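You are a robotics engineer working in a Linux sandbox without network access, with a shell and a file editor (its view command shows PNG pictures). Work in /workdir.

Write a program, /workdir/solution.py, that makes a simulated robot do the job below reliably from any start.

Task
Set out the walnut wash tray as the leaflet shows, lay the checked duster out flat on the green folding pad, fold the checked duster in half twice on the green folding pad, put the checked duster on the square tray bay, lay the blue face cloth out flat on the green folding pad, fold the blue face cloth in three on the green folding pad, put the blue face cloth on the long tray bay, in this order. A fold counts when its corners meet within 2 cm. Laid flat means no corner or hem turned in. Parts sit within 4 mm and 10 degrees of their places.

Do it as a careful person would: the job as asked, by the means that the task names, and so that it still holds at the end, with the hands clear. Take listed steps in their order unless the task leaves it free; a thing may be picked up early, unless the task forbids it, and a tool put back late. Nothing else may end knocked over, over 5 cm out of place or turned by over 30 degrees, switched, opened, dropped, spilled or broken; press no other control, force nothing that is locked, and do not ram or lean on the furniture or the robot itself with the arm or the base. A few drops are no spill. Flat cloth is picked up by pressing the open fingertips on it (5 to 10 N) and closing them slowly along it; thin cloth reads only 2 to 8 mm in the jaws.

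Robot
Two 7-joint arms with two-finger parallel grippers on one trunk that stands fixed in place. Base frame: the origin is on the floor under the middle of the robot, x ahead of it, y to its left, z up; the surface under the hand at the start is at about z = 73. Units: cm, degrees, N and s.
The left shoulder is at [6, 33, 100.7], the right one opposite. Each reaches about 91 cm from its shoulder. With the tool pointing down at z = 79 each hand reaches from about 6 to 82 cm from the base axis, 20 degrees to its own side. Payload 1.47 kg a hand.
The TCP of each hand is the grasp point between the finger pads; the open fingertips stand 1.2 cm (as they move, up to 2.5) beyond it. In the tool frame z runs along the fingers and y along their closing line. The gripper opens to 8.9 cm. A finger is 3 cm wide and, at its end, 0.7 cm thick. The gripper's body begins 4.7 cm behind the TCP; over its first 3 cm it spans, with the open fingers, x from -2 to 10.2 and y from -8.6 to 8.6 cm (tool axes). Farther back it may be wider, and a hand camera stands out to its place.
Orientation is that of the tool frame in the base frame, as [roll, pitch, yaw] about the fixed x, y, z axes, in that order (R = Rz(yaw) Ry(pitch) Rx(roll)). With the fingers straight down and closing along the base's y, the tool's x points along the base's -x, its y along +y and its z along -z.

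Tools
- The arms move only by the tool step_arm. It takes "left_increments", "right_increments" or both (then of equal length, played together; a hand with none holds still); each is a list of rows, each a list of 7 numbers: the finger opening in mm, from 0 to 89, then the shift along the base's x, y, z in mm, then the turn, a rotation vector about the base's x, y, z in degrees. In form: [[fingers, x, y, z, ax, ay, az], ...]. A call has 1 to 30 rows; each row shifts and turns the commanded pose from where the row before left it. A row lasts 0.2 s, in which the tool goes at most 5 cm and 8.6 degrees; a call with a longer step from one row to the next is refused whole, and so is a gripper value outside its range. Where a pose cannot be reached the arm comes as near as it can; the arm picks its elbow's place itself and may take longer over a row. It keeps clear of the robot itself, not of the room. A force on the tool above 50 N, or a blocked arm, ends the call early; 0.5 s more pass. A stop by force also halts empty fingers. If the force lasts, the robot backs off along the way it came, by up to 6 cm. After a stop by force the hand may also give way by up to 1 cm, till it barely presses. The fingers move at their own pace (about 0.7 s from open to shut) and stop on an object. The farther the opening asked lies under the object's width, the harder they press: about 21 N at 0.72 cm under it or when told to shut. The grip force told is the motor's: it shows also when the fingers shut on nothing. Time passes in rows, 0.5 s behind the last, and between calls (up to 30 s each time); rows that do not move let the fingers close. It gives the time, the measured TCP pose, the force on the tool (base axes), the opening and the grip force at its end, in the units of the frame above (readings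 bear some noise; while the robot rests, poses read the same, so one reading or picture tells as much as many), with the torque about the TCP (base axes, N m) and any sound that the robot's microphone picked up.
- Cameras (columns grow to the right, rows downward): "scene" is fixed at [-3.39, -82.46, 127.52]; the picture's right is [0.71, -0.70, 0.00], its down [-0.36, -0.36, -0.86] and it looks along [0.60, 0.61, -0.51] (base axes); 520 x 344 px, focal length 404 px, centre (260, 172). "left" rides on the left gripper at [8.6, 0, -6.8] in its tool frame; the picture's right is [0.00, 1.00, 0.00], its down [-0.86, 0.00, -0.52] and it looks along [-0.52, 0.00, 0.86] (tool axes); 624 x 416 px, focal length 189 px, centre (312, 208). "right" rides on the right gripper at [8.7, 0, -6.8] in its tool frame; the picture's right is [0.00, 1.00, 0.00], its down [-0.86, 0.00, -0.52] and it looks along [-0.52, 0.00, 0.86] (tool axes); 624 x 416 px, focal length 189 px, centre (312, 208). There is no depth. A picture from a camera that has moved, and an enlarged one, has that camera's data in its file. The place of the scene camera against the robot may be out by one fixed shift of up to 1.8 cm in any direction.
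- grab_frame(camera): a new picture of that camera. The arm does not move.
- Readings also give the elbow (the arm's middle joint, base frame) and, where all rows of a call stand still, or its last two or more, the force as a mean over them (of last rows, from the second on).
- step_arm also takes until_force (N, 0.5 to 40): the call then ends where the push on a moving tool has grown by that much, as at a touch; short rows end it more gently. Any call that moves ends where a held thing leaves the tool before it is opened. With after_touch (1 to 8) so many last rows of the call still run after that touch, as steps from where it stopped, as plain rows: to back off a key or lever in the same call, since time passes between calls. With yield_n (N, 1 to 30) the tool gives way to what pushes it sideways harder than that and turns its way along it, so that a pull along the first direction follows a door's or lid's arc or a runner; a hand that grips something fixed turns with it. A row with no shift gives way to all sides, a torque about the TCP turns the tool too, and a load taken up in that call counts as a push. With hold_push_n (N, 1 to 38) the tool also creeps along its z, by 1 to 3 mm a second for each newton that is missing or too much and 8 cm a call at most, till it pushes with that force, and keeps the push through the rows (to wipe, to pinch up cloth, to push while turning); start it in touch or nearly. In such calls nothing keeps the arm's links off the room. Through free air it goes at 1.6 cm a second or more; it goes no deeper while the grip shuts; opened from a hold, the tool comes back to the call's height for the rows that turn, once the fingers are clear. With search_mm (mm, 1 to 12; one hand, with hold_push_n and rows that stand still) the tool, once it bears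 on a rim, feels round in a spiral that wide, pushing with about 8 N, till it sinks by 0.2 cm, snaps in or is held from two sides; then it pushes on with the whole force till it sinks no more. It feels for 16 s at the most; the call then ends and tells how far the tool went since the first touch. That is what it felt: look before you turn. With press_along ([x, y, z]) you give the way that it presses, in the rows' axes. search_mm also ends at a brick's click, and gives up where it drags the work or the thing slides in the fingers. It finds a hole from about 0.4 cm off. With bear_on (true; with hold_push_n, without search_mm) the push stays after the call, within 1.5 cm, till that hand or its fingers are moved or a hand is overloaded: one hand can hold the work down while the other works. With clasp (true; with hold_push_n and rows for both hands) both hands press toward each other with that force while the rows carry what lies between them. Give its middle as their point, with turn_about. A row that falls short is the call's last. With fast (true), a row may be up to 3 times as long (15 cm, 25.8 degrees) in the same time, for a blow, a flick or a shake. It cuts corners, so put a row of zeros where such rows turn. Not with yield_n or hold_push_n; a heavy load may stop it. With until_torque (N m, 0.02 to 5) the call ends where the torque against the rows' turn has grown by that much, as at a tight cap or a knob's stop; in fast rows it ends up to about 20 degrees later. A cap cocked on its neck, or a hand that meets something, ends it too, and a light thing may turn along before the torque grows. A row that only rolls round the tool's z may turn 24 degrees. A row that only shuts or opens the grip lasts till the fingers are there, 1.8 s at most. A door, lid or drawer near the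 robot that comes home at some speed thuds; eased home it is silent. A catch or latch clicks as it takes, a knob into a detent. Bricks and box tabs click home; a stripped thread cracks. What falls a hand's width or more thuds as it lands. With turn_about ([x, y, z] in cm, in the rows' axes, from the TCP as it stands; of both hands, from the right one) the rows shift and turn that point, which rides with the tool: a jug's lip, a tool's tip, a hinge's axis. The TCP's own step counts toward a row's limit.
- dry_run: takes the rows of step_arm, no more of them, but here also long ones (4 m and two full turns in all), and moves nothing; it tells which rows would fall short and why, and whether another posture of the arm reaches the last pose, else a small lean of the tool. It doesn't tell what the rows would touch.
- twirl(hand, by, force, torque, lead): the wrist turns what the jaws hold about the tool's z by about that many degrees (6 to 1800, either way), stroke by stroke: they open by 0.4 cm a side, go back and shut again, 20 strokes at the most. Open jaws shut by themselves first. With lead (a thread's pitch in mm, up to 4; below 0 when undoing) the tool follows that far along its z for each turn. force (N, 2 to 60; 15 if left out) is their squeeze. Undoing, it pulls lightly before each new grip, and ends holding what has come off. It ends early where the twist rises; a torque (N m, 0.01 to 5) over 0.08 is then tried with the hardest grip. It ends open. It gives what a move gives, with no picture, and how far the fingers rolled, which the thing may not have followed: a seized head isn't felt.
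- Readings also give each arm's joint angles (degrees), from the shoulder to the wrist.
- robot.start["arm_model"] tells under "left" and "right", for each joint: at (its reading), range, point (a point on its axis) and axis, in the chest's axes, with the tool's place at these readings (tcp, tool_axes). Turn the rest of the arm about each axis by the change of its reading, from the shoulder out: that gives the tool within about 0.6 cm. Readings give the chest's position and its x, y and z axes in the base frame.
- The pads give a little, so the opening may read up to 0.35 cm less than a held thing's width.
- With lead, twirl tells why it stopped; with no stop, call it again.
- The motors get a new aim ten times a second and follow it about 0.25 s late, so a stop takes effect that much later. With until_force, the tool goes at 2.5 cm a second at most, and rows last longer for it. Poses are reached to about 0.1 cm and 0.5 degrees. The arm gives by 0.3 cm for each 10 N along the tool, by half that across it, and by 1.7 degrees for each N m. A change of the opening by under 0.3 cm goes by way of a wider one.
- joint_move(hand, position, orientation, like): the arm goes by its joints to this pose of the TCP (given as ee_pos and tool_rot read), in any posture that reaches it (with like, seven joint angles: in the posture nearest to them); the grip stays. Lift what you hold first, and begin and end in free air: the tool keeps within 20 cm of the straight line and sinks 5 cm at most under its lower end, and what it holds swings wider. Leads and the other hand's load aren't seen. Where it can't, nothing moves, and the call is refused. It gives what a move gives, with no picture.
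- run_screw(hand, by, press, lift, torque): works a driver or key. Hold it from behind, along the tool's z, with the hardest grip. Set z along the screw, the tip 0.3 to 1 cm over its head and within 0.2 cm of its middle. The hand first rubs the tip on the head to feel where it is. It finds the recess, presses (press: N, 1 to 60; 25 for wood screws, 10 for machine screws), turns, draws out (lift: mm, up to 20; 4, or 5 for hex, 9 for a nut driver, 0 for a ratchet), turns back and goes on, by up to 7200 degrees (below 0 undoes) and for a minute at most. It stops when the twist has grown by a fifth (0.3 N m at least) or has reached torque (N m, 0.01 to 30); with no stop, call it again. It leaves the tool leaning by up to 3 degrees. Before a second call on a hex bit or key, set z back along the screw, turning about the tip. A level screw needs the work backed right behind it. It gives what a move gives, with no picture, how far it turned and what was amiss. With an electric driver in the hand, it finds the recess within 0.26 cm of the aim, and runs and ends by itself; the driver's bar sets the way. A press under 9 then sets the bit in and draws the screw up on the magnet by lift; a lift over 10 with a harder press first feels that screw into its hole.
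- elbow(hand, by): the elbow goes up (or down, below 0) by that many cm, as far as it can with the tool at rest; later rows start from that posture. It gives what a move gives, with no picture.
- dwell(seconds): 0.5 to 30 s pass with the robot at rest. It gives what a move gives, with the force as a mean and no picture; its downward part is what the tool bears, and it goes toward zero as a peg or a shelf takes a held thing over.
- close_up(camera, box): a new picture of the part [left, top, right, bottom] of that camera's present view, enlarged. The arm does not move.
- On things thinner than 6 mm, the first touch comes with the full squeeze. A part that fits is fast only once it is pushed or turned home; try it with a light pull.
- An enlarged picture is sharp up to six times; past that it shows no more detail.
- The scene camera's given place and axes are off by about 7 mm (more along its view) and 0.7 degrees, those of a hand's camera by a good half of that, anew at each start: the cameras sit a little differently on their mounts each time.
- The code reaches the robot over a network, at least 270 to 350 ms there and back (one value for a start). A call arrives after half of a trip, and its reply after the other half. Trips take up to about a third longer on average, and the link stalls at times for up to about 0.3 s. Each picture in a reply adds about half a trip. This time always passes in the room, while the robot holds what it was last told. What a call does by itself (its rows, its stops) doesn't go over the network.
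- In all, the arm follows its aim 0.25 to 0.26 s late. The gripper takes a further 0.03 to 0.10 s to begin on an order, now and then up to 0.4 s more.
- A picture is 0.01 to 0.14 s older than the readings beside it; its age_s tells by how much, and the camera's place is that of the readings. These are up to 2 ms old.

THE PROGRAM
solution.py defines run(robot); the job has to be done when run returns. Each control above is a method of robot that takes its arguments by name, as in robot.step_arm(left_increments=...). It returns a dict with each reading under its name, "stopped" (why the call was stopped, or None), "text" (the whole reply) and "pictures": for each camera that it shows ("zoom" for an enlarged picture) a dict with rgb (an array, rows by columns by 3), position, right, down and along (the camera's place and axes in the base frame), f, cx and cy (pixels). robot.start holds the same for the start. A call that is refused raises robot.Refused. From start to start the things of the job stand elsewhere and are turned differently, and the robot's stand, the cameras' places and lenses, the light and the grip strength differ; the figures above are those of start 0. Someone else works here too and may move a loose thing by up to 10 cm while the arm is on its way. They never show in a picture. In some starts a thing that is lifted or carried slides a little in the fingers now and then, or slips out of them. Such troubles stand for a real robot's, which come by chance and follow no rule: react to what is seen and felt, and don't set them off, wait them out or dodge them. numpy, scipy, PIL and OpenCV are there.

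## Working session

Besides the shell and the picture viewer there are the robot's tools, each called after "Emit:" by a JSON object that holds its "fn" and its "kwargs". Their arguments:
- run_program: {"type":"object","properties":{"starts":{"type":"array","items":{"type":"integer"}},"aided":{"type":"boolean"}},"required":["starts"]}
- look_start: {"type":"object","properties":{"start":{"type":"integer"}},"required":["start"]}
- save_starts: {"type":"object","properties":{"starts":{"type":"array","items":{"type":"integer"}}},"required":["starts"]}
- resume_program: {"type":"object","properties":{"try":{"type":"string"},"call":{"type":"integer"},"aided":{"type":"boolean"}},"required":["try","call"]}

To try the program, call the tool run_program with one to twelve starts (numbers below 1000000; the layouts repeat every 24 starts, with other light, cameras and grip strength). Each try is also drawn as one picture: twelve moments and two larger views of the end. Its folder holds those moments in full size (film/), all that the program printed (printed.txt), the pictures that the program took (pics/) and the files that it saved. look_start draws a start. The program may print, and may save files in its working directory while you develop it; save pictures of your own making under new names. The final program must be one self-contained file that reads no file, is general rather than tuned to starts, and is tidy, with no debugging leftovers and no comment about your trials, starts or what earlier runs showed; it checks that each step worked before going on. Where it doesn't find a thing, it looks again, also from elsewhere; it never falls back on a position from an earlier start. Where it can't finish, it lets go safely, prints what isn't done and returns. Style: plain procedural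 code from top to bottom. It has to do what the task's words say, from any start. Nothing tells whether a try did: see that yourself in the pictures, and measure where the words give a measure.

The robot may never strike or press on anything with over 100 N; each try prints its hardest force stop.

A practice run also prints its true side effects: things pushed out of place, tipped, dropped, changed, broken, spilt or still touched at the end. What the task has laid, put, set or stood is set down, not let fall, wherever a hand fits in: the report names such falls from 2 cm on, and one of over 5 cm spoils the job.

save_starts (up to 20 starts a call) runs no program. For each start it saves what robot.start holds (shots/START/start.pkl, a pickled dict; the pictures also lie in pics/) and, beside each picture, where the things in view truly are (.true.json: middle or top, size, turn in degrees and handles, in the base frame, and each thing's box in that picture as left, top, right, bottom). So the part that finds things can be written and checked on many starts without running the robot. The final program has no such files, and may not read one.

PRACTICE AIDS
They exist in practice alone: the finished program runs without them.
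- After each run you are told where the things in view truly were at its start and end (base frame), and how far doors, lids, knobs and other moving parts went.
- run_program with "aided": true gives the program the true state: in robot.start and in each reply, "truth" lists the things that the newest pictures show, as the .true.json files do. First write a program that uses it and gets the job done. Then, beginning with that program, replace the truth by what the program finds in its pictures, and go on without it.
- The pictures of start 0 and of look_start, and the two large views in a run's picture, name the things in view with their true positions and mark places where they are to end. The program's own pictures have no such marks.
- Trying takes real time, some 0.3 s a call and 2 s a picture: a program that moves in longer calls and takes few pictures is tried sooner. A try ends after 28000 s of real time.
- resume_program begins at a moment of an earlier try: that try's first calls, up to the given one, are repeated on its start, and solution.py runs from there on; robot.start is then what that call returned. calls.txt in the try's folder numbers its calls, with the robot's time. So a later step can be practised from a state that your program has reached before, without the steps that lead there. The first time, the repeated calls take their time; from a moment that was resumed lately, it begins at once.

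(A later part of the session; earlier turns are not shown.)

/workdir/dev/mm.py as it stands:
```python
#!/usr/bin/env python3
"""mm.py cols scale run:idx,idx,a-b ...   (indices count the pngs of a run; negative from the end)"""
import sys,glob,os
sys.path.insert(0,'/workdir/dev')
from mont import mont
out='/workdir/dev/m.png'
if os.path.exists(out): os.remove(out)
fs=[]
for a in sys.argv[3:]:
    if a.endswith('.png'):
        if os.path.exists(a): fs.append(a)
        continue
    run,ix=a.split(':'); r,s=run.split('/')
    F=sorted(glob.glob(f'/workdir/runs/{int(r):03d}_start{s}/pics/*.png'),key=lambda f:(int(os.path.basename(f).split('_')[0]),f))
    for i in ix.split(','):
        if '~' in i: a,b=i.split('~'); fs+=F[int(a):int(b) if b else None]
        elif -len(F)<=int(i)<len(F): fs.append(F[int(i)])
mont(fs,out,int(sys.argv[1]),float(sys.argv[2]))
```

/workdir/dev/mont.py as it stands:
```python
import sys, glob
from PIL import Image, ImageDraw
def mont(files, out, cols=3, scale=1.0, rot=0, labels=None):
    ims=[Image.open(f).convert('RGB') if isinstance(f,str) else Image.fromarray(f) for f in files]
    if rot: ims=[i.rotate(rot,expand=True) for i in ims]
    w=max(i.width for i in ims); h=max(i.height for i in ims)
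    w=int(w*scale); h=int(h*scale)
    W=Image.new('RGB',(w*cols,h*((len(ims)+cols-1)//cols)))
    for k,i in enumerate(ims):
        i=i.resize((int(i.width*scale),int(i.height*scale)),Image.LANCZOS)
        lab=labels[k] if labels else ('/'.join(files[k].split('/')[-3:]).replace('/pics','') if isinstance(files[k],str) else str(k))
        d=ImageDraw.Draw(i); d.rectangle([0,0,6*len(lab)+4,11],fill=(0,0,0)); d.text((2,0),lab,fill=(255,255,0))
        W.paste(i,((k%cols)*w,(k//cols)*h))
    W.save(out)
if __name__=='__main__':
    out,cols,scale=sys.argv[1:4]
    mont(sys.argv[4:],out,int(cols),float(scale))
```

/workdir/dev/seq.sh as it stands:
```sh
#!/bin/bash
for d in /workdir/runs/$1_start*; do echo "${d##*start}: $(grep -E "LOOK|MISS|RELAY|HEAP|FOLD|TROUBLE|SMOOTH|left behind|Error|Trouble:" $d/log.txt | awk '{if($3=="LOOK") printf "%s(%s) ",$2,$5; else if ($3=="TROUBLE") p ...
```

View /workdir/dev/m.png

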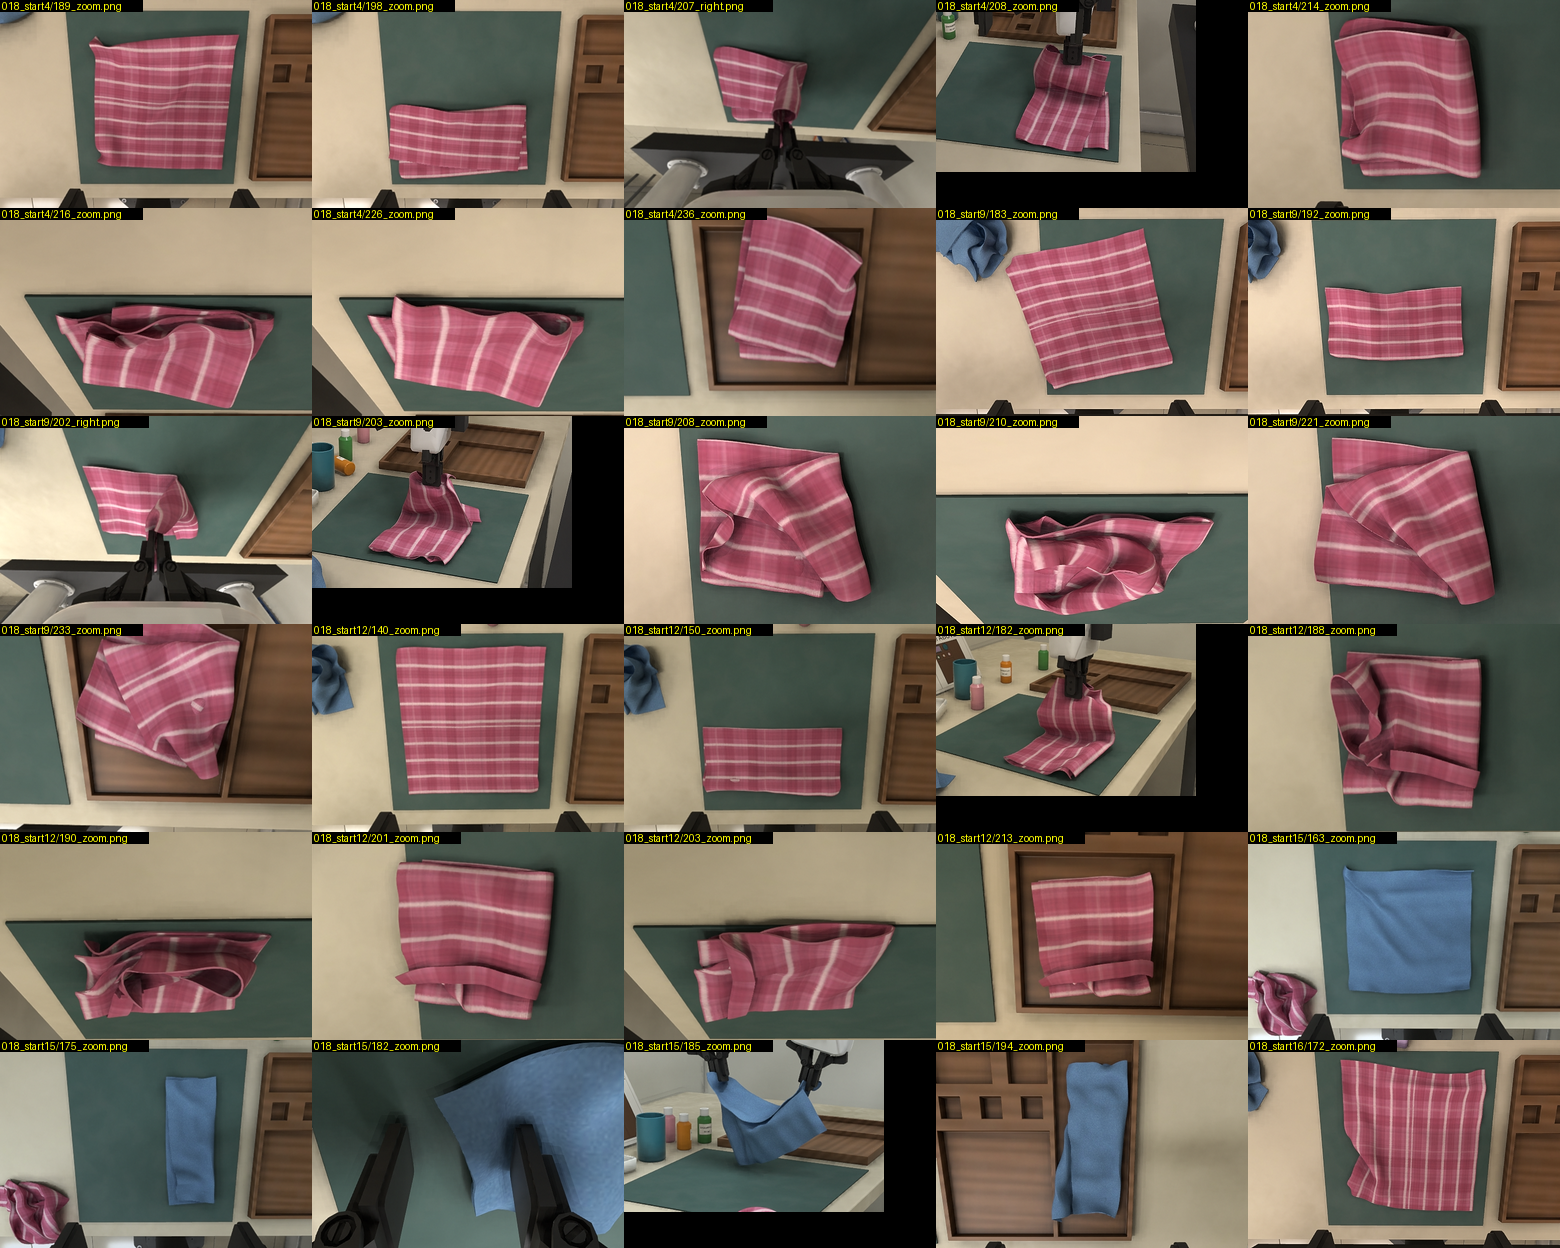

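```bash
cd /workdir && bash dev/seq.sh 016; bash dev/seq.sh 017; bash dev/seq.sh 015; grep -n "def fold_over" -A32 src_v16/c_cloth.py; grep -n "def run" -A32 runs/016_start0/solution.py; grep -n "def smooth" -A22 src_v17/c_cloth.py
```

```text
0: #13(190) H #22(687) R M M #24(705) R #26(735) S0 #28(759) R M #30(736) F #33(380) #36(242) #40(240) 
1: #13(132) H #25(425) R #27(585) R #29(601) R #31(592) F #34(411) M #37(211) #41(199) 
10: #13(163) #14(161) H #23(724) R #25(734) R #27(726) S0 #29(765) R #31(698) F #34(377) #37(238) #41(256) 
11: #13(117) H #22(525) R #24(609) R #26(619) R #28(633) F #31(373) #34(194) lb=did 
12: #13(146) #14(161) H #23(635) R #25(751) R #27(726) R #29(762) F #32(380) #35(197) #39(163) 
16: #13(324) H M T<cloth is not in> #14(217) #15(350) H #24(660) R #26(720) R #28(724) F #31(385) #34(202) #38(159) 
3: #13(140) H #22(520) R #24(607) R #26(612) R #28(615) S0 #30(613) F #33(421) #36(227) lb=did 
4: #13(151) H #22(394) H #31(643) R M #33(672) R M #35(747) F #38(365) #41(246) #45(244) 
5: #13(177) #14(175) H #26(398) R #28(593) R #30(603) R #32(611) F !!<run_path>.Trouble: the hem was not caught
6: #13(180) #14(181) H #23(643) R #25(634) R #27(737) R #29(754) F M #32(376) #35(251) #39(238) 
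7: #13(137) H #31(293) H #40(490) R #42(601) F #45(433) #48(194) #52(188) 
9: #13(152) H #22(466) R #24(579) R #26(587) R #28(550) S0 #30(577) R #32(584) R #34(575) S0 #36(595) F #39(399) M M #42(206) #45(293) 
0: #13(189) H #22(653) R #24(722) R M M #26(728) #28(459) T<hem was not caught> #30(464) F M !!<run_path>.Trouble: the fold was not caught
1: #13(132) H #28(616) R #30(611) #33(619) #35(592) #37(606) F #40(224) #44(319) 
10: #13(164) #14(161) H #23(673) R #25(711) #27(427) T<hem was not caught> #29(429) F !!<run_path>.Trouble: stopped in row 9 (left hand): the force on the tool passed its limit at 50 N (the readings are from after the stop); the commanded pose is now the measured one
11: #13(118) H T<right hand did not> #25(182) H #34(523) R #36(607) #38(612) #41(611) F #44(222) #48(230) 
12: #13(145) #14(161) H #23(682) R #25(761) #27(666) #30(555) F #33(378) #36(295) #40(316) 
15: #13(134) H #28(496) R M #30(535) R #32(548) R #34(605) T<hem was not caught> #36(604) F M #39(240) M #43(233) 
16: #13(323) H M M #22(717) R M #24(666) R #26(684) R #28(708) #31(750) F M #34(388) lb=did 
3: #13(140) H #22(542) R #24(584) R #26(601) #28(416) T<hem was not caught> #30(422) F M M M !!<run_path>.Trouble: the cloth was not caught
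4: #13(152) H #22(674) R #24(748) R #26(748) T<hem was not caught> #28(756) F #31(394) #34(222) #35(223) #39(240) 
5: #13(176) #14(174) H #23(521) R #25(582) R #27(568) R #29(557) R #31(583) #33(366) T<hem was not caught> #35(371) F M M M !!<run_path>.Trouble: the cloth was not caught
6: #13(181) #14(182) H #23(656) R #25(698) R #27(719) R #29(713) #32(598) F #35(346) #38(278) #39(276) #43(291) 
7: #13(137) H #28(229) H T<lowest point of the> #35(158) H #44(278) H #59(553) 
0: #13(189) H #24(596) R #25(625) R T<hem was not caught> #26(654) R #27(716) R #28(723) S0 #30(755) S1 #32(759) R #33(721) S0 #35(770) S1 #37(770) F #40(395) #43(244) !!<run_path>.Trouble: the checked duster was not caught
1: #13(131) H #24(547) R #25(527) H #33(538) R T<hem was not caught> #34(535) H #42(501) R #43(484) 
10: #13(164) #14(161) H #22(561) R #23(679) R #24(713) S1 #26(699) S0 #28(714) R #29(732) S1 #31(743) S0 #33(771) R T<hem was not caught> #34(759) R T<hem was not caught> #35(737) R #36(729) S1 #38(730) S0 #40(766) F #43(389) #46(252) lb=did 
2: 
21: T<in row 15 (right> !!<run_path>.Trouble: the orange shower gel bottle has slid down in the jaws, or met something
22: T<green shampoo bottle has> 
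23: T<in row 7 (right> 
3: #13(141) H #21(472) R #22(590) S1 #24(587) S0 #26(621) R #27(598) S1 #29(600) S0 #31(618) R #32(595) S1 #34(599) S0 #36(630) R #37(611) S1 #39(617) S0 #41(612) R #42(596) S1 #44(592) F #47(226) #50(234) 
4: #13(152) H #21(658) R T<hem was not caught> #22(685) R T<hem was not caught> #23(683) R #24(716) S0 #26(773) F #29(392) !!<run_path>.Trouble: the fold was not caught
5: #13(176) #14(173) H #26(299) H #34(459) R #35(544) R #36(598) S0 #38(608) S1 #40(611) R T<in row 8 (right> #41(334) H #49(529) 
6: #13(180) #14(181) H #24(437) R #25(562) R T<hem was not caught> #26(553) H #34(685) S1 #36(718) S0 #38(752) F #41(385) #44(230) !!<run_path>.Trouble: the checked duster was not caught
7: #13(137) H #27(484) R #28(550) R #29(567) S1 #31(577) S0 #33(591) R #34(578) S1 #36(600) S0 #38(622) R #39(601) S1 #41(598) S0 #43(625) R #44(589) F !!<run_path>.Trouble: the fold was not caught
522:def fold_over(line, way, share, prefer, level, both=True):
523-    """Takes the hem that faces that way and turns it over onto the line that lies at this share of the cloth's length."""
524-    ends, normal = hem_facing(quadrangle(line), way)
525-    target = fold_line(line, -way, share)
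526-    last, _, last_angle = stand_abreast(target + (BITE + state.get('allow', 0.6)) * normal, prefer)
527-    first, span, angle = stand_abreast(drawn_in(ends, 1.8) - BITE * normal, prefer)
528-    span, radius = span * both, norm(last - first) / 2
529-    hands = HANDS if both else ['right']
530-    pinch(lambda height: abreast(first, height, span, angle), 45, dict.fromkeys(hands, normal))
531-    arc = []
532-    for turn in range(20, 181, 20):
533-        along, up = (1 - direction(turn)[0]) / 2, direction(turn)[1]
534-        arc.append({**abreast(first + along * (last - first), 0.75 * radius * up + level, span, angle + along * (last_angle - angle)), 'step': 1.5})
535-    move(*arc[:5])
536-    view()  # DEV
537-    if not holds_cloth(*hands):
538-        raise Trouble('the hem was not caught')
539-    move(*arc[5:])
540-    view()  # DEV
541-    let_go(hands, -normal, sweep=state.get('sweep', 3))
542-
543-
544-def bay_middle(bay):
545-    return placed(state['tray'], [(bay[0] + bay[1]) / 2, (bay[2] + bay[3]) / 2])
546-
547-
548-def draw_into_square_bay(cloth, line):
549-    """The right hand lifts the duster's last crease and draws it over the tray's rim, the other edge trailing."""
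550-    ends, normal = hem_facing(quadrangle(line), -LEFT)
551-    first, _, angle = stand_abreast(ends - BITE * normal, 180)
552-    ahead, turn = direction(state['tray'][2] - 90), 180 + state['tray'][2]
553-    last = bay_middle(SQUARE_BAY) + ahead * (CLOTH_SIZE[cloth] / 4 - BITE + 0.5)
554-    pinch(lambda height: abreast(first, height, 0, angle), 45, {'right': normal})
1653:def run(robot):
1654-    begin(robot)
1655-    n=layout(); cloth=DUSTER if n in DUSTERS else FACE_CLOTH; size=CLOTH_SIZE[cloth]; k=(DUSTERS if n in DUSTERS else BLUES).index(n)
1656-    try:
1657-        get_ready(); find_tray(); tell('ready'); state['limit']=260; state['sweep']=3*(k%2==0)
1658-        line=lay_flat(cloth,find_cloth(cloth,(2,26)))
1659-        if area(line)>0.82*size**2:
1660-            log('FOLD')
1661-            if cloth==DUSTER:
1662-                if k in(0,3,4): fold_in_half(cloth,line)
1663-                else: fold_over(line,AHEAD,1,90,0.6)
1664-                line=find_cloth(cloth)
1665-                fold_over(line,-LEFT,1,180,1.0,False); line=find_cloth(cloth)
1666-                if k<3: draw_into_square_bay(cloth,line)
1667-                else: sling_into_bay(cloth,line,-LEFT,SQUARE_BAY)
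1668-                look_at(cloth,bay_middle(SQUARE_BAY),74.2,13)
1669-            else:
1670-                fold_over(line,-LEFT,0.65,crosswise(),0.6); line=find_cloth(cloth)
1671-                fold_over(line,LEFT,1,crosswise(),1.0); line=find_cloth(cloth)
1672-                if k<4: sling_into_bay(cloth,line,AHEAD,LONG_BAY)
1673-                else: put_in_long_bay(cloth,line)
1674-                look_at(cloth,bay_middle(LONG_BAY),74.2,17)
1675-    except Exception as e:
1676-        import traceback; log(traceback.format_exc()[-500:])
1677-    tell('end'); pickle.dump(state['replies'],open('log.pkl','wb'))
1678-DUSTERS=[0,4,10,6,12,16]; BLUES=[3,7,11,1,5,9]
464:def smooth(line, way, inset, by):
465-    """Presses the fingertips on the two corners of the hem that faces that way, and draws them outward."""
466-    ends, normal = hem_facing(quadrangle(line), way)
467-    along = unit(ends[1] - ends[0])
468-    spots = [end + 2.2 * sign * along for end, sign in zip(ends, (1, -1))]
469-    spots = [next((spot - back * normal for back in np.arange(-1, 4, 0.1) if depth_in(line, spot - back * normal) > inset), spot) for spot in spots]
470-    middle, span, angle = stand_abreast(spots)
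471-    approach(lambda height: abreast(middle, height, span, angle), 0)
472-    move({**shifted(0), 'rows': 3}, {**shifted(at(by * normal, 0)), 'step': 0.6}, hold_push_n=5)
473-    peek()  # DEV
474-    move(shifted(8 * UP))
475-
476-
477-def fits(line, length, width, slack):
478-    """Whether the outline is a rectangle of that size, with whole corners."""
479-    quad = quadrangle(line)
480-    sides = np.sort(side_lengths(quad))
481-    return abs(sides - [width, width, length, length]).max() < slack and corner_gaps(line, quad).max() < 0.7 * slack
482-
483-
484-def lay_flat(cloth, line):
485-    """Works on the cloth until its outline is the whole square, on the pad. Returns the outline."""
486-    size, ahead, before, near = CLOTH_SIZE[cloth], None, 0, 0
```

```bash
cd /workdir && for r in 015_start0 015_start10 015_start4 015_start6 015_start3 015_start7 016_start0 016_start10 016_start9 016_start3 017_start1 017_start11; do echo "== $r"; grep -E "LOOK|TRUE|FOLD|SMOOTH|RELAY|HEAP" runs/$r/log.txt | awk '{ if ($3=="LOOK") printf "%s(%s",$2,$5; else if ($3=="TRUE") printf " top %s) ",$NF; else printf "%s%s ",substr($3,1,1),$4 }'; echo; done; grep -n "def smooth" -B1 -A16 runs/015_start0/solution.py; grep -n "def lay_flat" -A36 runs/015_start0/solution.py; sed -n '/def lay_again/,/^def smooth/p;/def lay_flat/,/^# ----/p' src_v17/c_cloth.py
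```

```text
== 015_start0
#13(189 top 5.5) H #24(596 top 3.1) R #25(625 top 3.6) R #26(654 top 2.9) R #27(716 top 1.8) R #28(723 top 1.8) S0 #30(755 top 1.5) S1 #32(759 top 1.6) R #33(721 top 1.7) S0 #35(770 top 1.3) S1 #37(770 top 0.8) F #40(395 top 1.5) #43(244 top 3.1) 
== 015_start10
#13(164 top 7.5) #14(161 top 7.5) H #22(561 top 3.9) R #23(679 top 1.8) R #24(713 top 2.0) S1 #26(699 top 1.8) S0 #28(714 top 1.8) R #29(732 top 1.8) S1 #31(743 top 1.8) S0 #33(771 top 1.2) R #34(759 top 1.4) R #35(737 top 2.4) R #36(729 top 1.8) S1 #38(730 top 1.9) S0 #40(766 top 1.0) F #43(389 top 1.0) #46(252 top 4.0) 
== 015_start4
#13(152 top 6.6) H #21(658 top 2.6) R #22(685 top 2.6) R #23(683 top 2.5) R #24(716 top 2.1) S0 #26(773 top 0.7) F #29(392 top 2.0) 
== 015_start6
#13(180 top 6.5) #14(181 top 6.5) H #24(437 top 3.4) R #25(562 top 3.3) R #26(553 top 3.2) H #34(685 top 2.9) S1 #36(718 top 1.7) S0 #38(752 top 1.2) F #41(385 top 2.1) #44(230 top 5.0) 
== 015_start3
#13(141 top 5.1) H #21(472 top 3.2) R #22(590 top 1.7) S1 #24(587 top 1.6) S0 #26(621 top 1.2) R #27(598 top 1.5) S1 #29(600 top 1.4) S0 #31(618 top 1.5) R #32(595 top 1.6) S1 #34(599 top 1.9) S0 #36(630 top 1.2) R #37(611 top 1.2) S1 #39(617 top 0.9) S0 #41(612 top 1.6) R #42(596 top 1.6) S1 #44(592 top 1.5) F #47(226 top 2.2) #50(234 top 5.3) 
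== 015_start7
#13(137 top 5.3) H #27(484 top 4.3) R #28(550 top 2.6) R #29(567 top 2.0) S1 #31(577 top 1.8) S0 #33(591 top 1.4) R #34(578 top 1.7) S1 #36(600 top 1.5) S0 #38(622 top 1.1) R #39(601 top 1.6) S1 #41(598 top 1.6) S0 #43(625 top 1.0) R #44(589 top 1.7) F 
== 016_start0
#13(190 top 5.5) H #22(687 top 3.1) R #24(705 top 2.2) R #26(735 top 1.2) S0 #28(759 top 0.8) R #30(736 top 2.1) F #33(380 top 2.9) #36(242 top 2.9) #40(240 top 4.5) 
== 016_start10
#13(163 top 7.5) #14(161 top 7.5) H #23(724 top 2.4) R #25(734 top 2.1) R #27(726 top 2.0) S0 #29(765 top 0.7) R #31(698 top 1.8) F #34(377 top 2.9) #37(238 top 4.3) #41(256 top 4.6) 
== 016_start9
#13(152 top 5.4) H #22(466 top 2.8) R #24(579 top 1.5) R #26(587 top 1.8) R #28(550 top 2.2) S0 #30(577 top 1.6) R #32(584 top 1.8) R #34(575 top 2.2) S0 #36(595 top 2.2) F #39(399 top 2.9) #42(206 top 2.8) #45(293 top 2.8) 
== 016_start3
#13(140 top 5.1) H #22(520 top 3.5) R #24(607 top 1.7) R #26(612 top 1.8) R #28(615 top 1.7) S0 #30(613 top 1.8) F #33(421 top 2.4) #36(227 top 1.9) 
== 017_start1
#13(132 top 5.4) H #28(616 top 0.9) R #30(611 top 1.6) #33(619 top 1.2) #35(592 top 1.7) #37(606 top 0.5) F #40(224 top 1.6) #44(319 top 4.4) 
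== 017_start11
#13(118 top 5.0) H #25(182 top 6.0) H #34(523 top 3.1) R #36(607 top 1.3) #38(612 top 1.1) #41(611 top 1.5) F #44(222 top 2.4) #48(230 top 3.1) 
1422-
1423:def smooth(line, way, inset, by):
1424-    """Presses the fingertips on the two corners of the hem that faces that way, and draws them outward."""
1425-    ends, normal = hem_facing(quadrangle(line), way)
1426-    along = unit(ends[1] - ends[0])
1427-    spots = [end + 2.2 * sign * along for end, sign in zip(ends, (1, -1))]
1428-    spots = [next((spot - back * normal for back in np.arange(-1, 4, 0.1) if depth_in(line, spot - back * normal) > inset), spot) for spot in spots]
1429-    middle, span, angle = stand_abreast(spots)
1430-    approach(lambda height: abreast(middle, height, span, angle), 0)
1431-    move({**shifted(0), 'rows': 3}, {**shifted(at(by * normal, 0)), 'step': 0.6}, hold_push_n=5)
1432-    peek()  # DEV
1433-    move(shifted(8 * UP))
1434-
1435-
1436-def fits(line, length, width, slack):
1437-    """Whether the outline is a rectangle of that size, with whole corners."""
1438-    quad = quadrangle(line)
1439-    sides = np.sort(side_lengths(quad))
1443:def lay_flat(cloth, line):
1444-    """Works on the cloth until its outline is the whole square, on the pad. Returns the outline."""
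1445-    size, ahead, before, smoothed = CLOTH_SIZE[cloth], None, 0, 0
1446-    for _ in range(24):
1447-        if fits(line, size, size, 1.0) and abs(line - state['pad'][:2]).max() < PAD_HALF + 0.3:
1448-            return line
1449-        if state['reading']['clock'] > state.get('limit', 1e9): return line  # DEV
1450-        covered = area(line) / size ** 2
1451-        try:
1452-            if ahead is not None and smoothed < 2 and covered > 0.8 and fits(line, size - 1.5, size - 1.5, 2.6):
1453-                log('SMOOTH', (smoothed + state.get('variant', 0)) % 2)  # DEV
1454-                if (smoothed + state.get('variant', 0)) % 2:
1455-                    smooth(line, ahead, 0.8, 3)
1456-                else:
1457-                    smooth(line, -ahead, 1.9, 3.5)
1458-                smoothed += 1
1459-            else:
1460-                hem = covered > max(0.53, min(before + 0.03, 0.8)) and best_hem(cloth, line, 0 * AHEAD if ahead is None else -ahead)
1461-                before, smoothed, ahead = covered if hem else 0, 0, None
1462-                log('RELAY' if hem else 'HEAP')  # DEV
1463-                ahead = lay_again(cloth, line, *hem) if hem else lay_from_heap(cloth, line)
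1464-        except Trouble as trouble:
1465-            log('TROUBLE', trouble)  # DEV
1466-            put_down_anyhow()
1467-        line = find_cloth(cloth)
1468-    raise Trouble('the %s would not lie flat' % cloth)
1469-
1470-
1471-# ---------------------------------------------------------------- folding, and into the tray
1472-
1473-def fold_line(line, ahead, share):
1474-    """The ends of the line across the cloth that lies at this share of its length in that direction."""
1475-    quad = quadrangle(line)
1476-    rear, front = hem_facing(quad, -ahead)[0], hem_facing(quad, ahead)[0][::-1]
1477-    return rear + (front - rear) * share
1478-
1479-
def lay_again(cloth, line, ends, normal):
    """Takes the cloth up by the ends of a hem and lays it out again, the other way up. Returns the direction of laying."""
    way = unit(ends[1] - ends[0])
    spots = [next((end + sign * way * inset for inset in np.arange(1.8, 6, 0.3)
                   if depth_in(line, end + sign * way * inset - 3.6 * normal) > 1.2), end + sign * way * 6) - BITE * normal
             for end, sign in zip(ends, (1, -1))]
    middle, span, angle = stand_abreast(spots, 90 - 20 * np.sign(np.mean(ends, 0)[1]), 180)
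    pinch(lambda height: abreast(middle, height, span, angle), 45, dict.fromkeys(HANDS, normal))
    move(abreast(middle - 2 * normal, 4, span, angle))
    if not holds_cloth(*HANDS):
        let_go(HANDS, normal)
        raise Trouble('the hem was not caught')
    move(*[abreast(hanging_place()[:2], CLOTH_SIZE[cloth] + 2, span, turned) for turned in np.linspace(angle, 90, 4)])
    return lay_from_hem(cloth, span, -state.get('turned', 1) * AHEAD * np.sign(direction(angle - 90) @ normal))


def lay_by_flange(cloth, line, way, ahead):
    """The pinch leaves the hem standing up. Taken by this flange, the cloth is laid out once more without a new crease."""
    ends, normal = hem_facing(quadrangle(line), way)
    middle, span, angle = stand_abreast(drawn_in(ends, 2.3) - 0.6 * normal)
    approach(lambda height: abreast(middle, height, span, angle), 40)
    move(abreast(middle, 0.3, span, angle), {**with_grip(abreast(middle, 0.3, span, angle), 0), 'rows': 6, 'ease': True})
    tell('flange')  # DEV
    peek()  # DEV
    move(abreast(middle - 2 * normal, 4, span, angle))
    if not holds_cloth(*HANDS):
        let_go(HANDS, normal)
        raise Trouble('the hem was not caught')
    hang = CLOTH_SIZE[cloth] - 1.4
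    end = work_place() + ahead * (hang - CLOTH_SIZE[cloth] / 2)

    def pose(point, height, lean=(0, 0)):
        return abreast(point, height, span, 90, lean)

    move(pose(hanging_place()[:2], hang + 5))
    move(*draw_down(pose, end, ahead, hang), {**pose(end, 0.7), 'step': 1})
    peek()  # DEV
    let_go(HANDS, ahead)


def iron(line, way):
    ends, normal = hem_facing(quadrangle(line), way)
    hand = 'left' if state['pad'][1] > 0 else 'right'
    first, last = sorted(drawn_in(ends, 0.3), key=lambda p: p[1] * SIDE[hand])
    yaw = nearest_turn(heading(normal), 180, 180)
    approach(lambda height: {hand: tips(hand, first - 3 * normal, height, yaw)}, 0)
    move({hand: tips(hand, first - 3 * normal, 0.3, yaw)}, {hand: tips(hand, first + 0.5 * normal, 0.3, yaw), 'step': 0.7},
         {hand: tips(hand, (first + last) / 2 + 0.5 * normal, 0.3, yaw), 'step': 1})
    peek([hand])  # DEV
    move({hand: tips(hand, last + 0.5 * normal, 0.3, yaw), 'step': 1}, {hand: tips(hand, last + 1.5 * normal, 8, yaw)})


def smooth(line, way, inset, by):
def lay_flat(cloth, line):
    """Works on the cloth until its outline is the whole square, on the pad. Returns the outline."""
    size, ahead, before, near = CLOTH_SIZE[cloth], None, 0, 0
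    for _ in range(24):
        if fits(line, size, size, 1.0) and abs(line - state['pad'][:2]).max() < PAD_HALF + 0.3:
            return line
        covered = area(line) / size ** 2
        if state['reading']['clock'] > state.get('limit', 1e9) + 100 * (covered < 0.87): return line  # DEV
        state['ahead'] = AHEAD if ahead is None else ahead  # DEV
        if ahead is not None and before and covered > 0.86 and fits(line, size - 1, size - 1, 2.2): return line  # DEV
        try:
            hem = covered > max(0.53, min(before + 0.03, 0.8)) and best_hem(cloth, line, 0 * AHEAD if ahead is None else -ahead)
            before, ahead = covered if hem else 0, None
            log('RELAY' if hem else 'HEAP')  # DEV
            ahead = lay_again(cloth, line, *hem) if hem else lay_from_heap(cloth, line)
        except Trouble as trouble:
            log('TROUBLE', trouble)  # DEV
            put_down_anyhow()
        line = find_cloth(cloth)
    raise Trouble('the %s would not lie flat' % cloth)


# ---------------------------------------------------------------- folding, and into the tray
```

```bash
cd /workdir && for r in 015 016; do echo "=== $r"; sed -n '/^def lay_from_hem/,/^def lay_from_heap/p;/^def lay_again/,/^def smooth/p' runs/${r}_start0/solution.py; done; sed -n '/^def run/,$p' runs/017_start0/solution.py; python3 dev/mm.py 5 0.5 015/4:23,25 015/0:32,34,36 015/10:28,30,32,35,39 015/3:21,25,31,35,40 016/10:26,28 016/0:25,27 017/1:36
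```

```text
=== 015
def lay_from_hem(cloth, span, ahead):
    """Lays out the cloth that hangs from two neighbouring corners."""
    hang = CLOTH_SIZE[cloth] - 3.4
    end = work_place() + ahead * (hang - CLOTH_SIZE[cloth] / 2 + 1)
    move(abreast(hanging_place()[:2], hang + 7, span))
    shake(HANDS)
    if not holds_cloth(*HANDS):
        raise Trouble('a corner slipped')
    move(*draw_down(lambda xy, height: abreast(xy, height, span), end, ahead, hang), {**abreast(end, 0.4, span), 'step': 1})
    let_go(HANDS, ahead)
    return ahead


def lay_from_heap(cloth, line):
def lay_again(cloth, line, ends, normal):
    """Takes the cloth up by the ends of a hem and lays it out again. Returns the direction of laying."""
    way = unit(ends[1] - ends[0])
    spots = [next((end + sign * way * inset for inset in np.arange(1.8, 6, 0.3)
                   if depth_in(line, end + sign * way * inset - 3.6 * normal) > 1.2), end + sign * way * 6) - 1.2 * normal
             for end, sign in zip(ends, (1, -1))]
    middle, span, angle = stand_abreast(spots, 90 - 20 * np.sign(np.mean(ends, 0)[1]), 180)
    pinch(lambda height: abreast(middle, height, span, angle), 45)
    move(abreast(middle - 2 * normal, 4, span, angle))
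    if not holds_cloth(*HANDS):
        let_go(HANDS, normal)
        raise Trouble('the hem was not caught')
    move(*[abreast(hanging_place()[:2], CLOTH_SIZE[cloth] + 2, span, turned) for turned in np.linspace(angle, 90, 4)])
    return lay_from_hem(cloth, span, AHEAD * np.sign(direction(angle - 90) @ normal))


def smooth(line, way, inset, by):
=== 016
def lay_from_hem(cloth, span, ahead):
    """Lays out the cloth that hangs from two neighbouring corners."""
    hang = CLOTH_SIZE[cloth] - BITE
    end = work_place() + ahead * (hang - CLOTH_SIZE[cloth] / 2)
    move(abreast(hanging_place()[:2], hang + 7, span))
    shake(HANDS)
    if not holds_cloth(*HANDS):
        raise Trouble('a corner slipped')
    move(*draw_down(lambda xy, height: abreast(xy, height, span), end, ahead, hang), {**abreast(end, 0.5, span), 'step': 1})
    peek()  # DEV
    let_go(HANDS, ahead, sweep=state.get('sweep', 3))
    return ahead


def lay_from_heap(cloth, line):
def lay_again(cloth, line, ends, normal):
    """Takes the cloth up by the ends of a hem and lays it out again, the other way up. Returns the direction of laying."""
    way = unit(ends[1] - ends[0])
    spots = [next((end + sign * way * inset for inset in np.arange(1.8, 6, 0.3)
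                   if depth_in(line, end + sign * way * inset - 3.6 * normal) > 1.2), end + sign * way * 6) - BITE * normal
             for end, sign in zip(ends, (1, -1))]
    middle, span, angle = stand_abreast(spots, 90 - 20 * np.sign(np.mean(ends, 0)[1]), 180)
    pinch(lambda height: abreast(middle, height, span, angle), 45, dict.fromkeys(HANDS, normal))
    move(abreast(middle - 2 * normal, 4, span, angle))
    if not holds_cloth(*HANDS):
        let_go(HANDS, normal)
        raise Trouble('the hem was not caught')
    move(*[abreast(hanging_place()[:2], CLOTH_SIZE[cloth] + 2, span, turned) for turned in np.linspace(angle, 90, 4)])
    return lay_from_hem(cloth, span, -AHEAD * np.sign(direction(angle - 90) @ normal))


def smooth(line, way, inset, by):
def run(robot):
    begin(robot)
    n=layout(); cloth=DUSTER if n in DUSTERS else FACE_CLOTH; size=CLOTH_SIZE[cloth]; k=(DUSTERS if n in DUSTERS else BLUES).index(n)
    try:
        get_ready(); find_tray(); tell('ready'); state['limit']=250
        line=lay_flat(cloth,find_cloth(cloth,(2,26))); a=state['ahead']
        if area(line)>0.82*size**2:
            if k%2==0:
                attempt(iron,line,a); line=find_cloth(cloth)
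                if not fits(line,size,size,0.9): attempt(lay_by_flange,cloth,line,a,a); line=find_cloth(cloth)
            else:
                attempt(lay_by_flange,cloth,line,a,-a if k==1 else a); line=find_cloth(cloth)
                if state['reading']['clock']<290 and cloth==FACE_CLOTH:
                    state['turned']=-1; attempt(lay_again,cloth,line,*hem_facing(quadrangle(line),-AHEAD)); line=find_cloth(cloth)
                    attempt(smooth,line,AHEAD,1.9,7); line=find_cloth(cloth)
            log('FOLD')
            if cloth==DUSTER:
                fold_once(cloth,line); line=find_cloth(cloth); state['inset']=(2.6,2.0,3.2)[k%3]
                fold_twice(cloth,line); line=find_cloth(cloth)
                draw_into_square_bay(cloth,line)
                look_at(cloth,bay_middle(SQUARE_BAY),74.2,13)
            else:
                fold_in_three(cloth,line); line=find_cloth(cloth)
                state.update([dict(bite=3.0,tilt=0,opening=40,pin=0),dict(bite=1.4,tilt=0,opening=50,pin=0),dict(bite=3.4,tilt=5,opening=45,pin=1)][k%3])
                sling_into_bay(cloth,line,AHEAD,LONG_BAY)
                look_at(cloth,bay_middle(LONG_BAY),74.2,17)
    except Exception as e:
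        import traceback; log(traceback.format_exc()[-500:])
    tell('end'); pickle.dump(state['replies'],open('log.pkl','wb'))
DUSTERS=[0,4,10,6,12,16]; BLUES=[3,7,11,1,5,15]
```

View /workdir/dev/m.png

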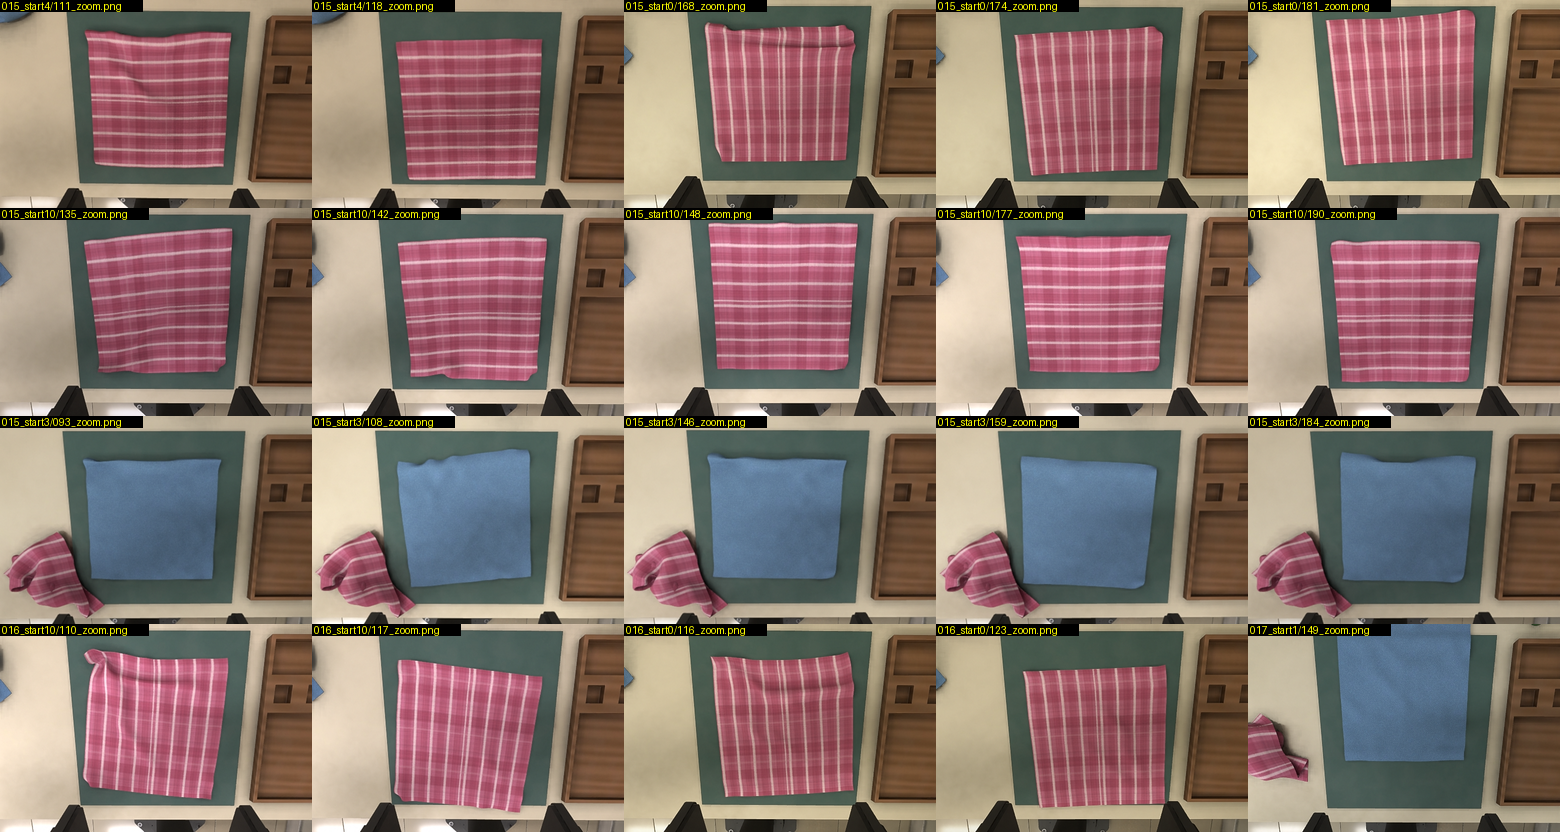

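```bash
cd /workdir && python3 dev/mm.py 4 0.62 018/12:27,28,29,31,32,33,35,36,37 018/9:29,30,31 018/4:37,38,39,40; grep -E "pinched|left behind" runs/018_start{0,4,9,12,16}/log.txt | awk -F: '{print $1,$2}' | cut -c10-150 | tail -42
```

```text
start4/log.txt 465s #38 [pinched] rt=1243 L[39.92, 31.53, 103.99] w8.88 R[38.23, -10.27, 76.01] w0.32
start4/log.txt 470s #40 left behind 0.0 0.32
start4/log.txt 522s #47 [pinched] rt=1333 L[39.98, 31.67, 104.21] w8.88 R[37.47, 5.28, 76.25] w0.37
start9/log.txt 81s #13 [pinched] rt=170 L[38.51, 21.32, 75.86] w0.77 R[35.23, -39.36, 104.24] w8.88
start9/log.txt 143s #20 [pinched] rt=443 L[33.05, 8.46, 76.63] w0.19 R[47.71, -2.14, 75.92] w0.2
start9/log.txt 259s #23 [pinched] rt=678 L[57.81, 8.02, 75.9] w0.25 R[39.32, 2.7, 75.97] w0.0
start9/log.txt 266s #23 [pinched] rt=704 L[57.78, 7.96, 75.9] w0.25 R[39.64, 2.57, 75.96] w0.2
start9/log.txt 304s #24 [pinched] rt=804 L[51.13, 7.89, 75.98] w0.01 R[51.5, -15.34, 75.98] w1.09
start9/log.txt 310s #24 [pinched] rt=827 L[51.03, 8.0, 75.97] w0.5 R[51.41, -15.32, 75.98] w1.09
start9/log.txt 424s #28 [pinched] rt=1054 L[38.22, 12.0, 75.9] w0.24 R[42.9, -10.35, 75.93] w0.22
start9/log.txt 453s #29 [pinched] rt=1110 L[35.41, 26.46, 104.0] w8.9 R[38.37, -15.02, 75.98] w0.23
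start9/log.txt 459s #30 [pinched] rt=1124 L[35.41, 26.46, 104.0] w8.9 R[38.06, -14.93, 75.99] w0.25
start9/log.txt 463s #32 left behind 0.06 0.25
start9/log.txt 520s #39 [pinched] rt=1231 L[35.54, 26.56, 103.88] w8.9 R[36.5, -1.99, 76.27] w0.8
start12/log.txt 86s #14 [pinched] rt=181 L[37.67, 33.02, 75.99] w0.89 R[39.9, -34.43, 104.05] w8.9
start12/log.txt 150s #21 [pinched] rt=449 L[38.72, 14.37, 76.93] w0.14 R[51.52, 1.99, 75.99] w0.04
start12/log.txt 161s #21 [pinched] rt=497 L[38.72, 14.37, 76.93] w0.14 R[51.59, 2.07, 76.03] w0.27
start12/log.txt 264s #24 [pinched] rt=751 L[40.75, 4.96, 75.93] w0.25 R[45.22, -17.54, 75.93] w0.25
start12/log.txt 316s #26 [pinched] rt=870 L[51.52, 10.2, 75.95] w0.32 R[51.63, -13.26, 75.94] w0.23
start12/log.txt 346s #27 [pinched] rt=950 L[40.03, 31.4, 104.04] w8.87 R[43.34, -10.26, 76.09] w0.21
start12/log.txt 350s #29 left behind 0.22 0.21
start12/log.txt 375s #31 [pinched] rt=1017 L[40.05, 31.38, 104.11] w8.87 R[43.8, -10.2, 75.99] w0.29
start12/log.txt 379s #33 left behind 0.11 0.29
start12/log.txt 403s #35 [pinched] rt=1089 L[39.99, 31.33, 104.04] w8.87 R[43.47, -10.39, 75.99] w0.81
start12/log.txt 408s #37 left behind 0.0 0.32
start12/log.txt 466s #44 [pinched] rt=1207 L[39.95, 31.32, 104.07] w8.87 R[43.56, 5.79, 76.11] w0.69
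start16/log.txt 80s #13 [pinched] rt=129 L[30.04, 32.15, 75.64] w0.0 R[35.61, -24.35, 104.16] w8.88
start16/log.txt 93s #13 [pinched] rt=172 L[30.19, 32.3, 75.7] w0.0 R[35.61, -24.35, 104.16] w8.88
start16/log.txt 107s #13 [pinched] rt=216 L[29.9, 32.41, 75.69] w0.57 R[35.62, -24.35, 104.12] w8.88
start16/log.txt 166s #20 [pinched] rt=429 L[32.81, 24.12, 76.82] w0.17 R[49.83, 9.37, 75.91] w0.25
start16/log.txt 225s #22 [pinched] rt=571 L[54.71, 5.41, 76.12] w0.26 R[37.43, 4.35, 76.08] w0.0
start16/log.txt 233s #22 [pinched] rt=602 L[54.7, 5.42, 76.12] w0.26 R[37.27, 4.24, 76.17] w0.24
start16/log.txt 306s #24 [pinched] rt=775 L[38.86, 18.95, 75.95] w0.52 R[35.65, -24.44, 103.95] w8.89
start16/log.txt 373s #31 [pinched] rt=987 L[33.01, 24.14, 76.56] w0.22 R[50.1, 9.46, 75.94] w0.34
start16/log.txt 411s #32 [pinched] rt=1073 L[42.11, 18.18, 76.01] w0.39 R[40.02, -4.18, 75.96] w0.6
start16/log.txt 444s #33 [pinched] rt=1139 L[35.64, 41.57, 103.96] w8.85 R[39.14, -0.55, 75.97] w0.2
start16/log.txt 449s #35 left behind 0.14 0.2
start16/log.txt 474s #37 [pinched] rt=1191 L[35.8, 41.67, 103.86] w8.85 R[40.41, -0.24, 76.16] w0.71
start16/log.txt 478s #39 left behind 0.32 0.22
start16/log.txt 502s #41 [pinched] rt=1245 L[35.78, 41.7, 103.89] w8.85 R[39.8, 0.44, 76.11] w0.72
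start16/log.txt 506s #43 left behind 0.0 0.38
start16/log.txt 560s #50 [pinched] rt=1374 L[35.48, 41.67, 104.16] w8.85 R[38.6, 12.42, 76.39] w0.89
```

View /workdir/dev/m.png

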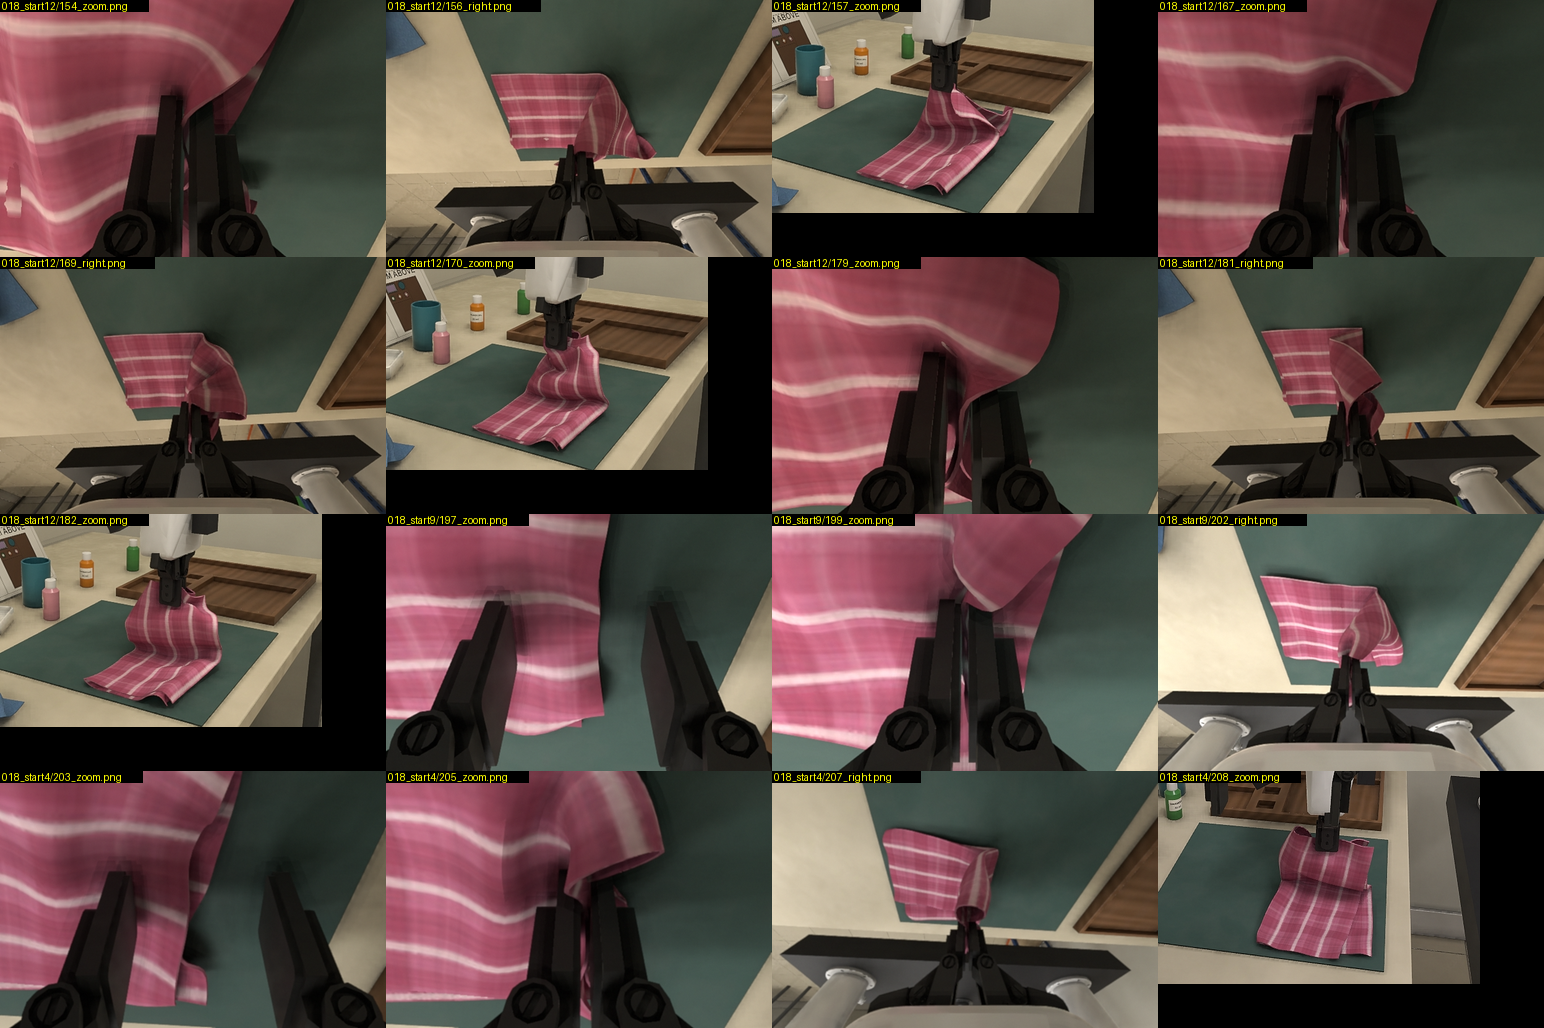

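```bash
cd /workdir && sed -n '/^def fold_twice/,/^def fold_in_three/p' src_v17/c_cloth.py; python3 dev/mm.py 5 0.5 015/0:39~43 015/10:42~46 015/6:40~44 017/4:30~35 017/12:32~36 017/6:34~38
```

```text
def fold_twice(cloth, line):
    near, far = sorted(fold_line(line, LEFT, 0.5), key=lambda end: end[0])
    spots = np.array([near + state.get('inset', 2.6) * unit(far - near), far - 1.8 * unit(far - near)])
    end = np.array([bay_middle(SQUARE_BAY)[0] + 0.4, np.clip(4, state['pad'][1] - 2, state['pad'][1] + 3.5)])
    fold_in_half(cloth, spots, 0 if end[1] > 0 else 180, end, -LEFT)
    move({h: goal(place(h) + at(SIDE[h] * (place('left') - place('right'))[:2] / 2, 4), lean=(0, 0)) for h in HANDS})


def fold_in_three(cloth, line):
```

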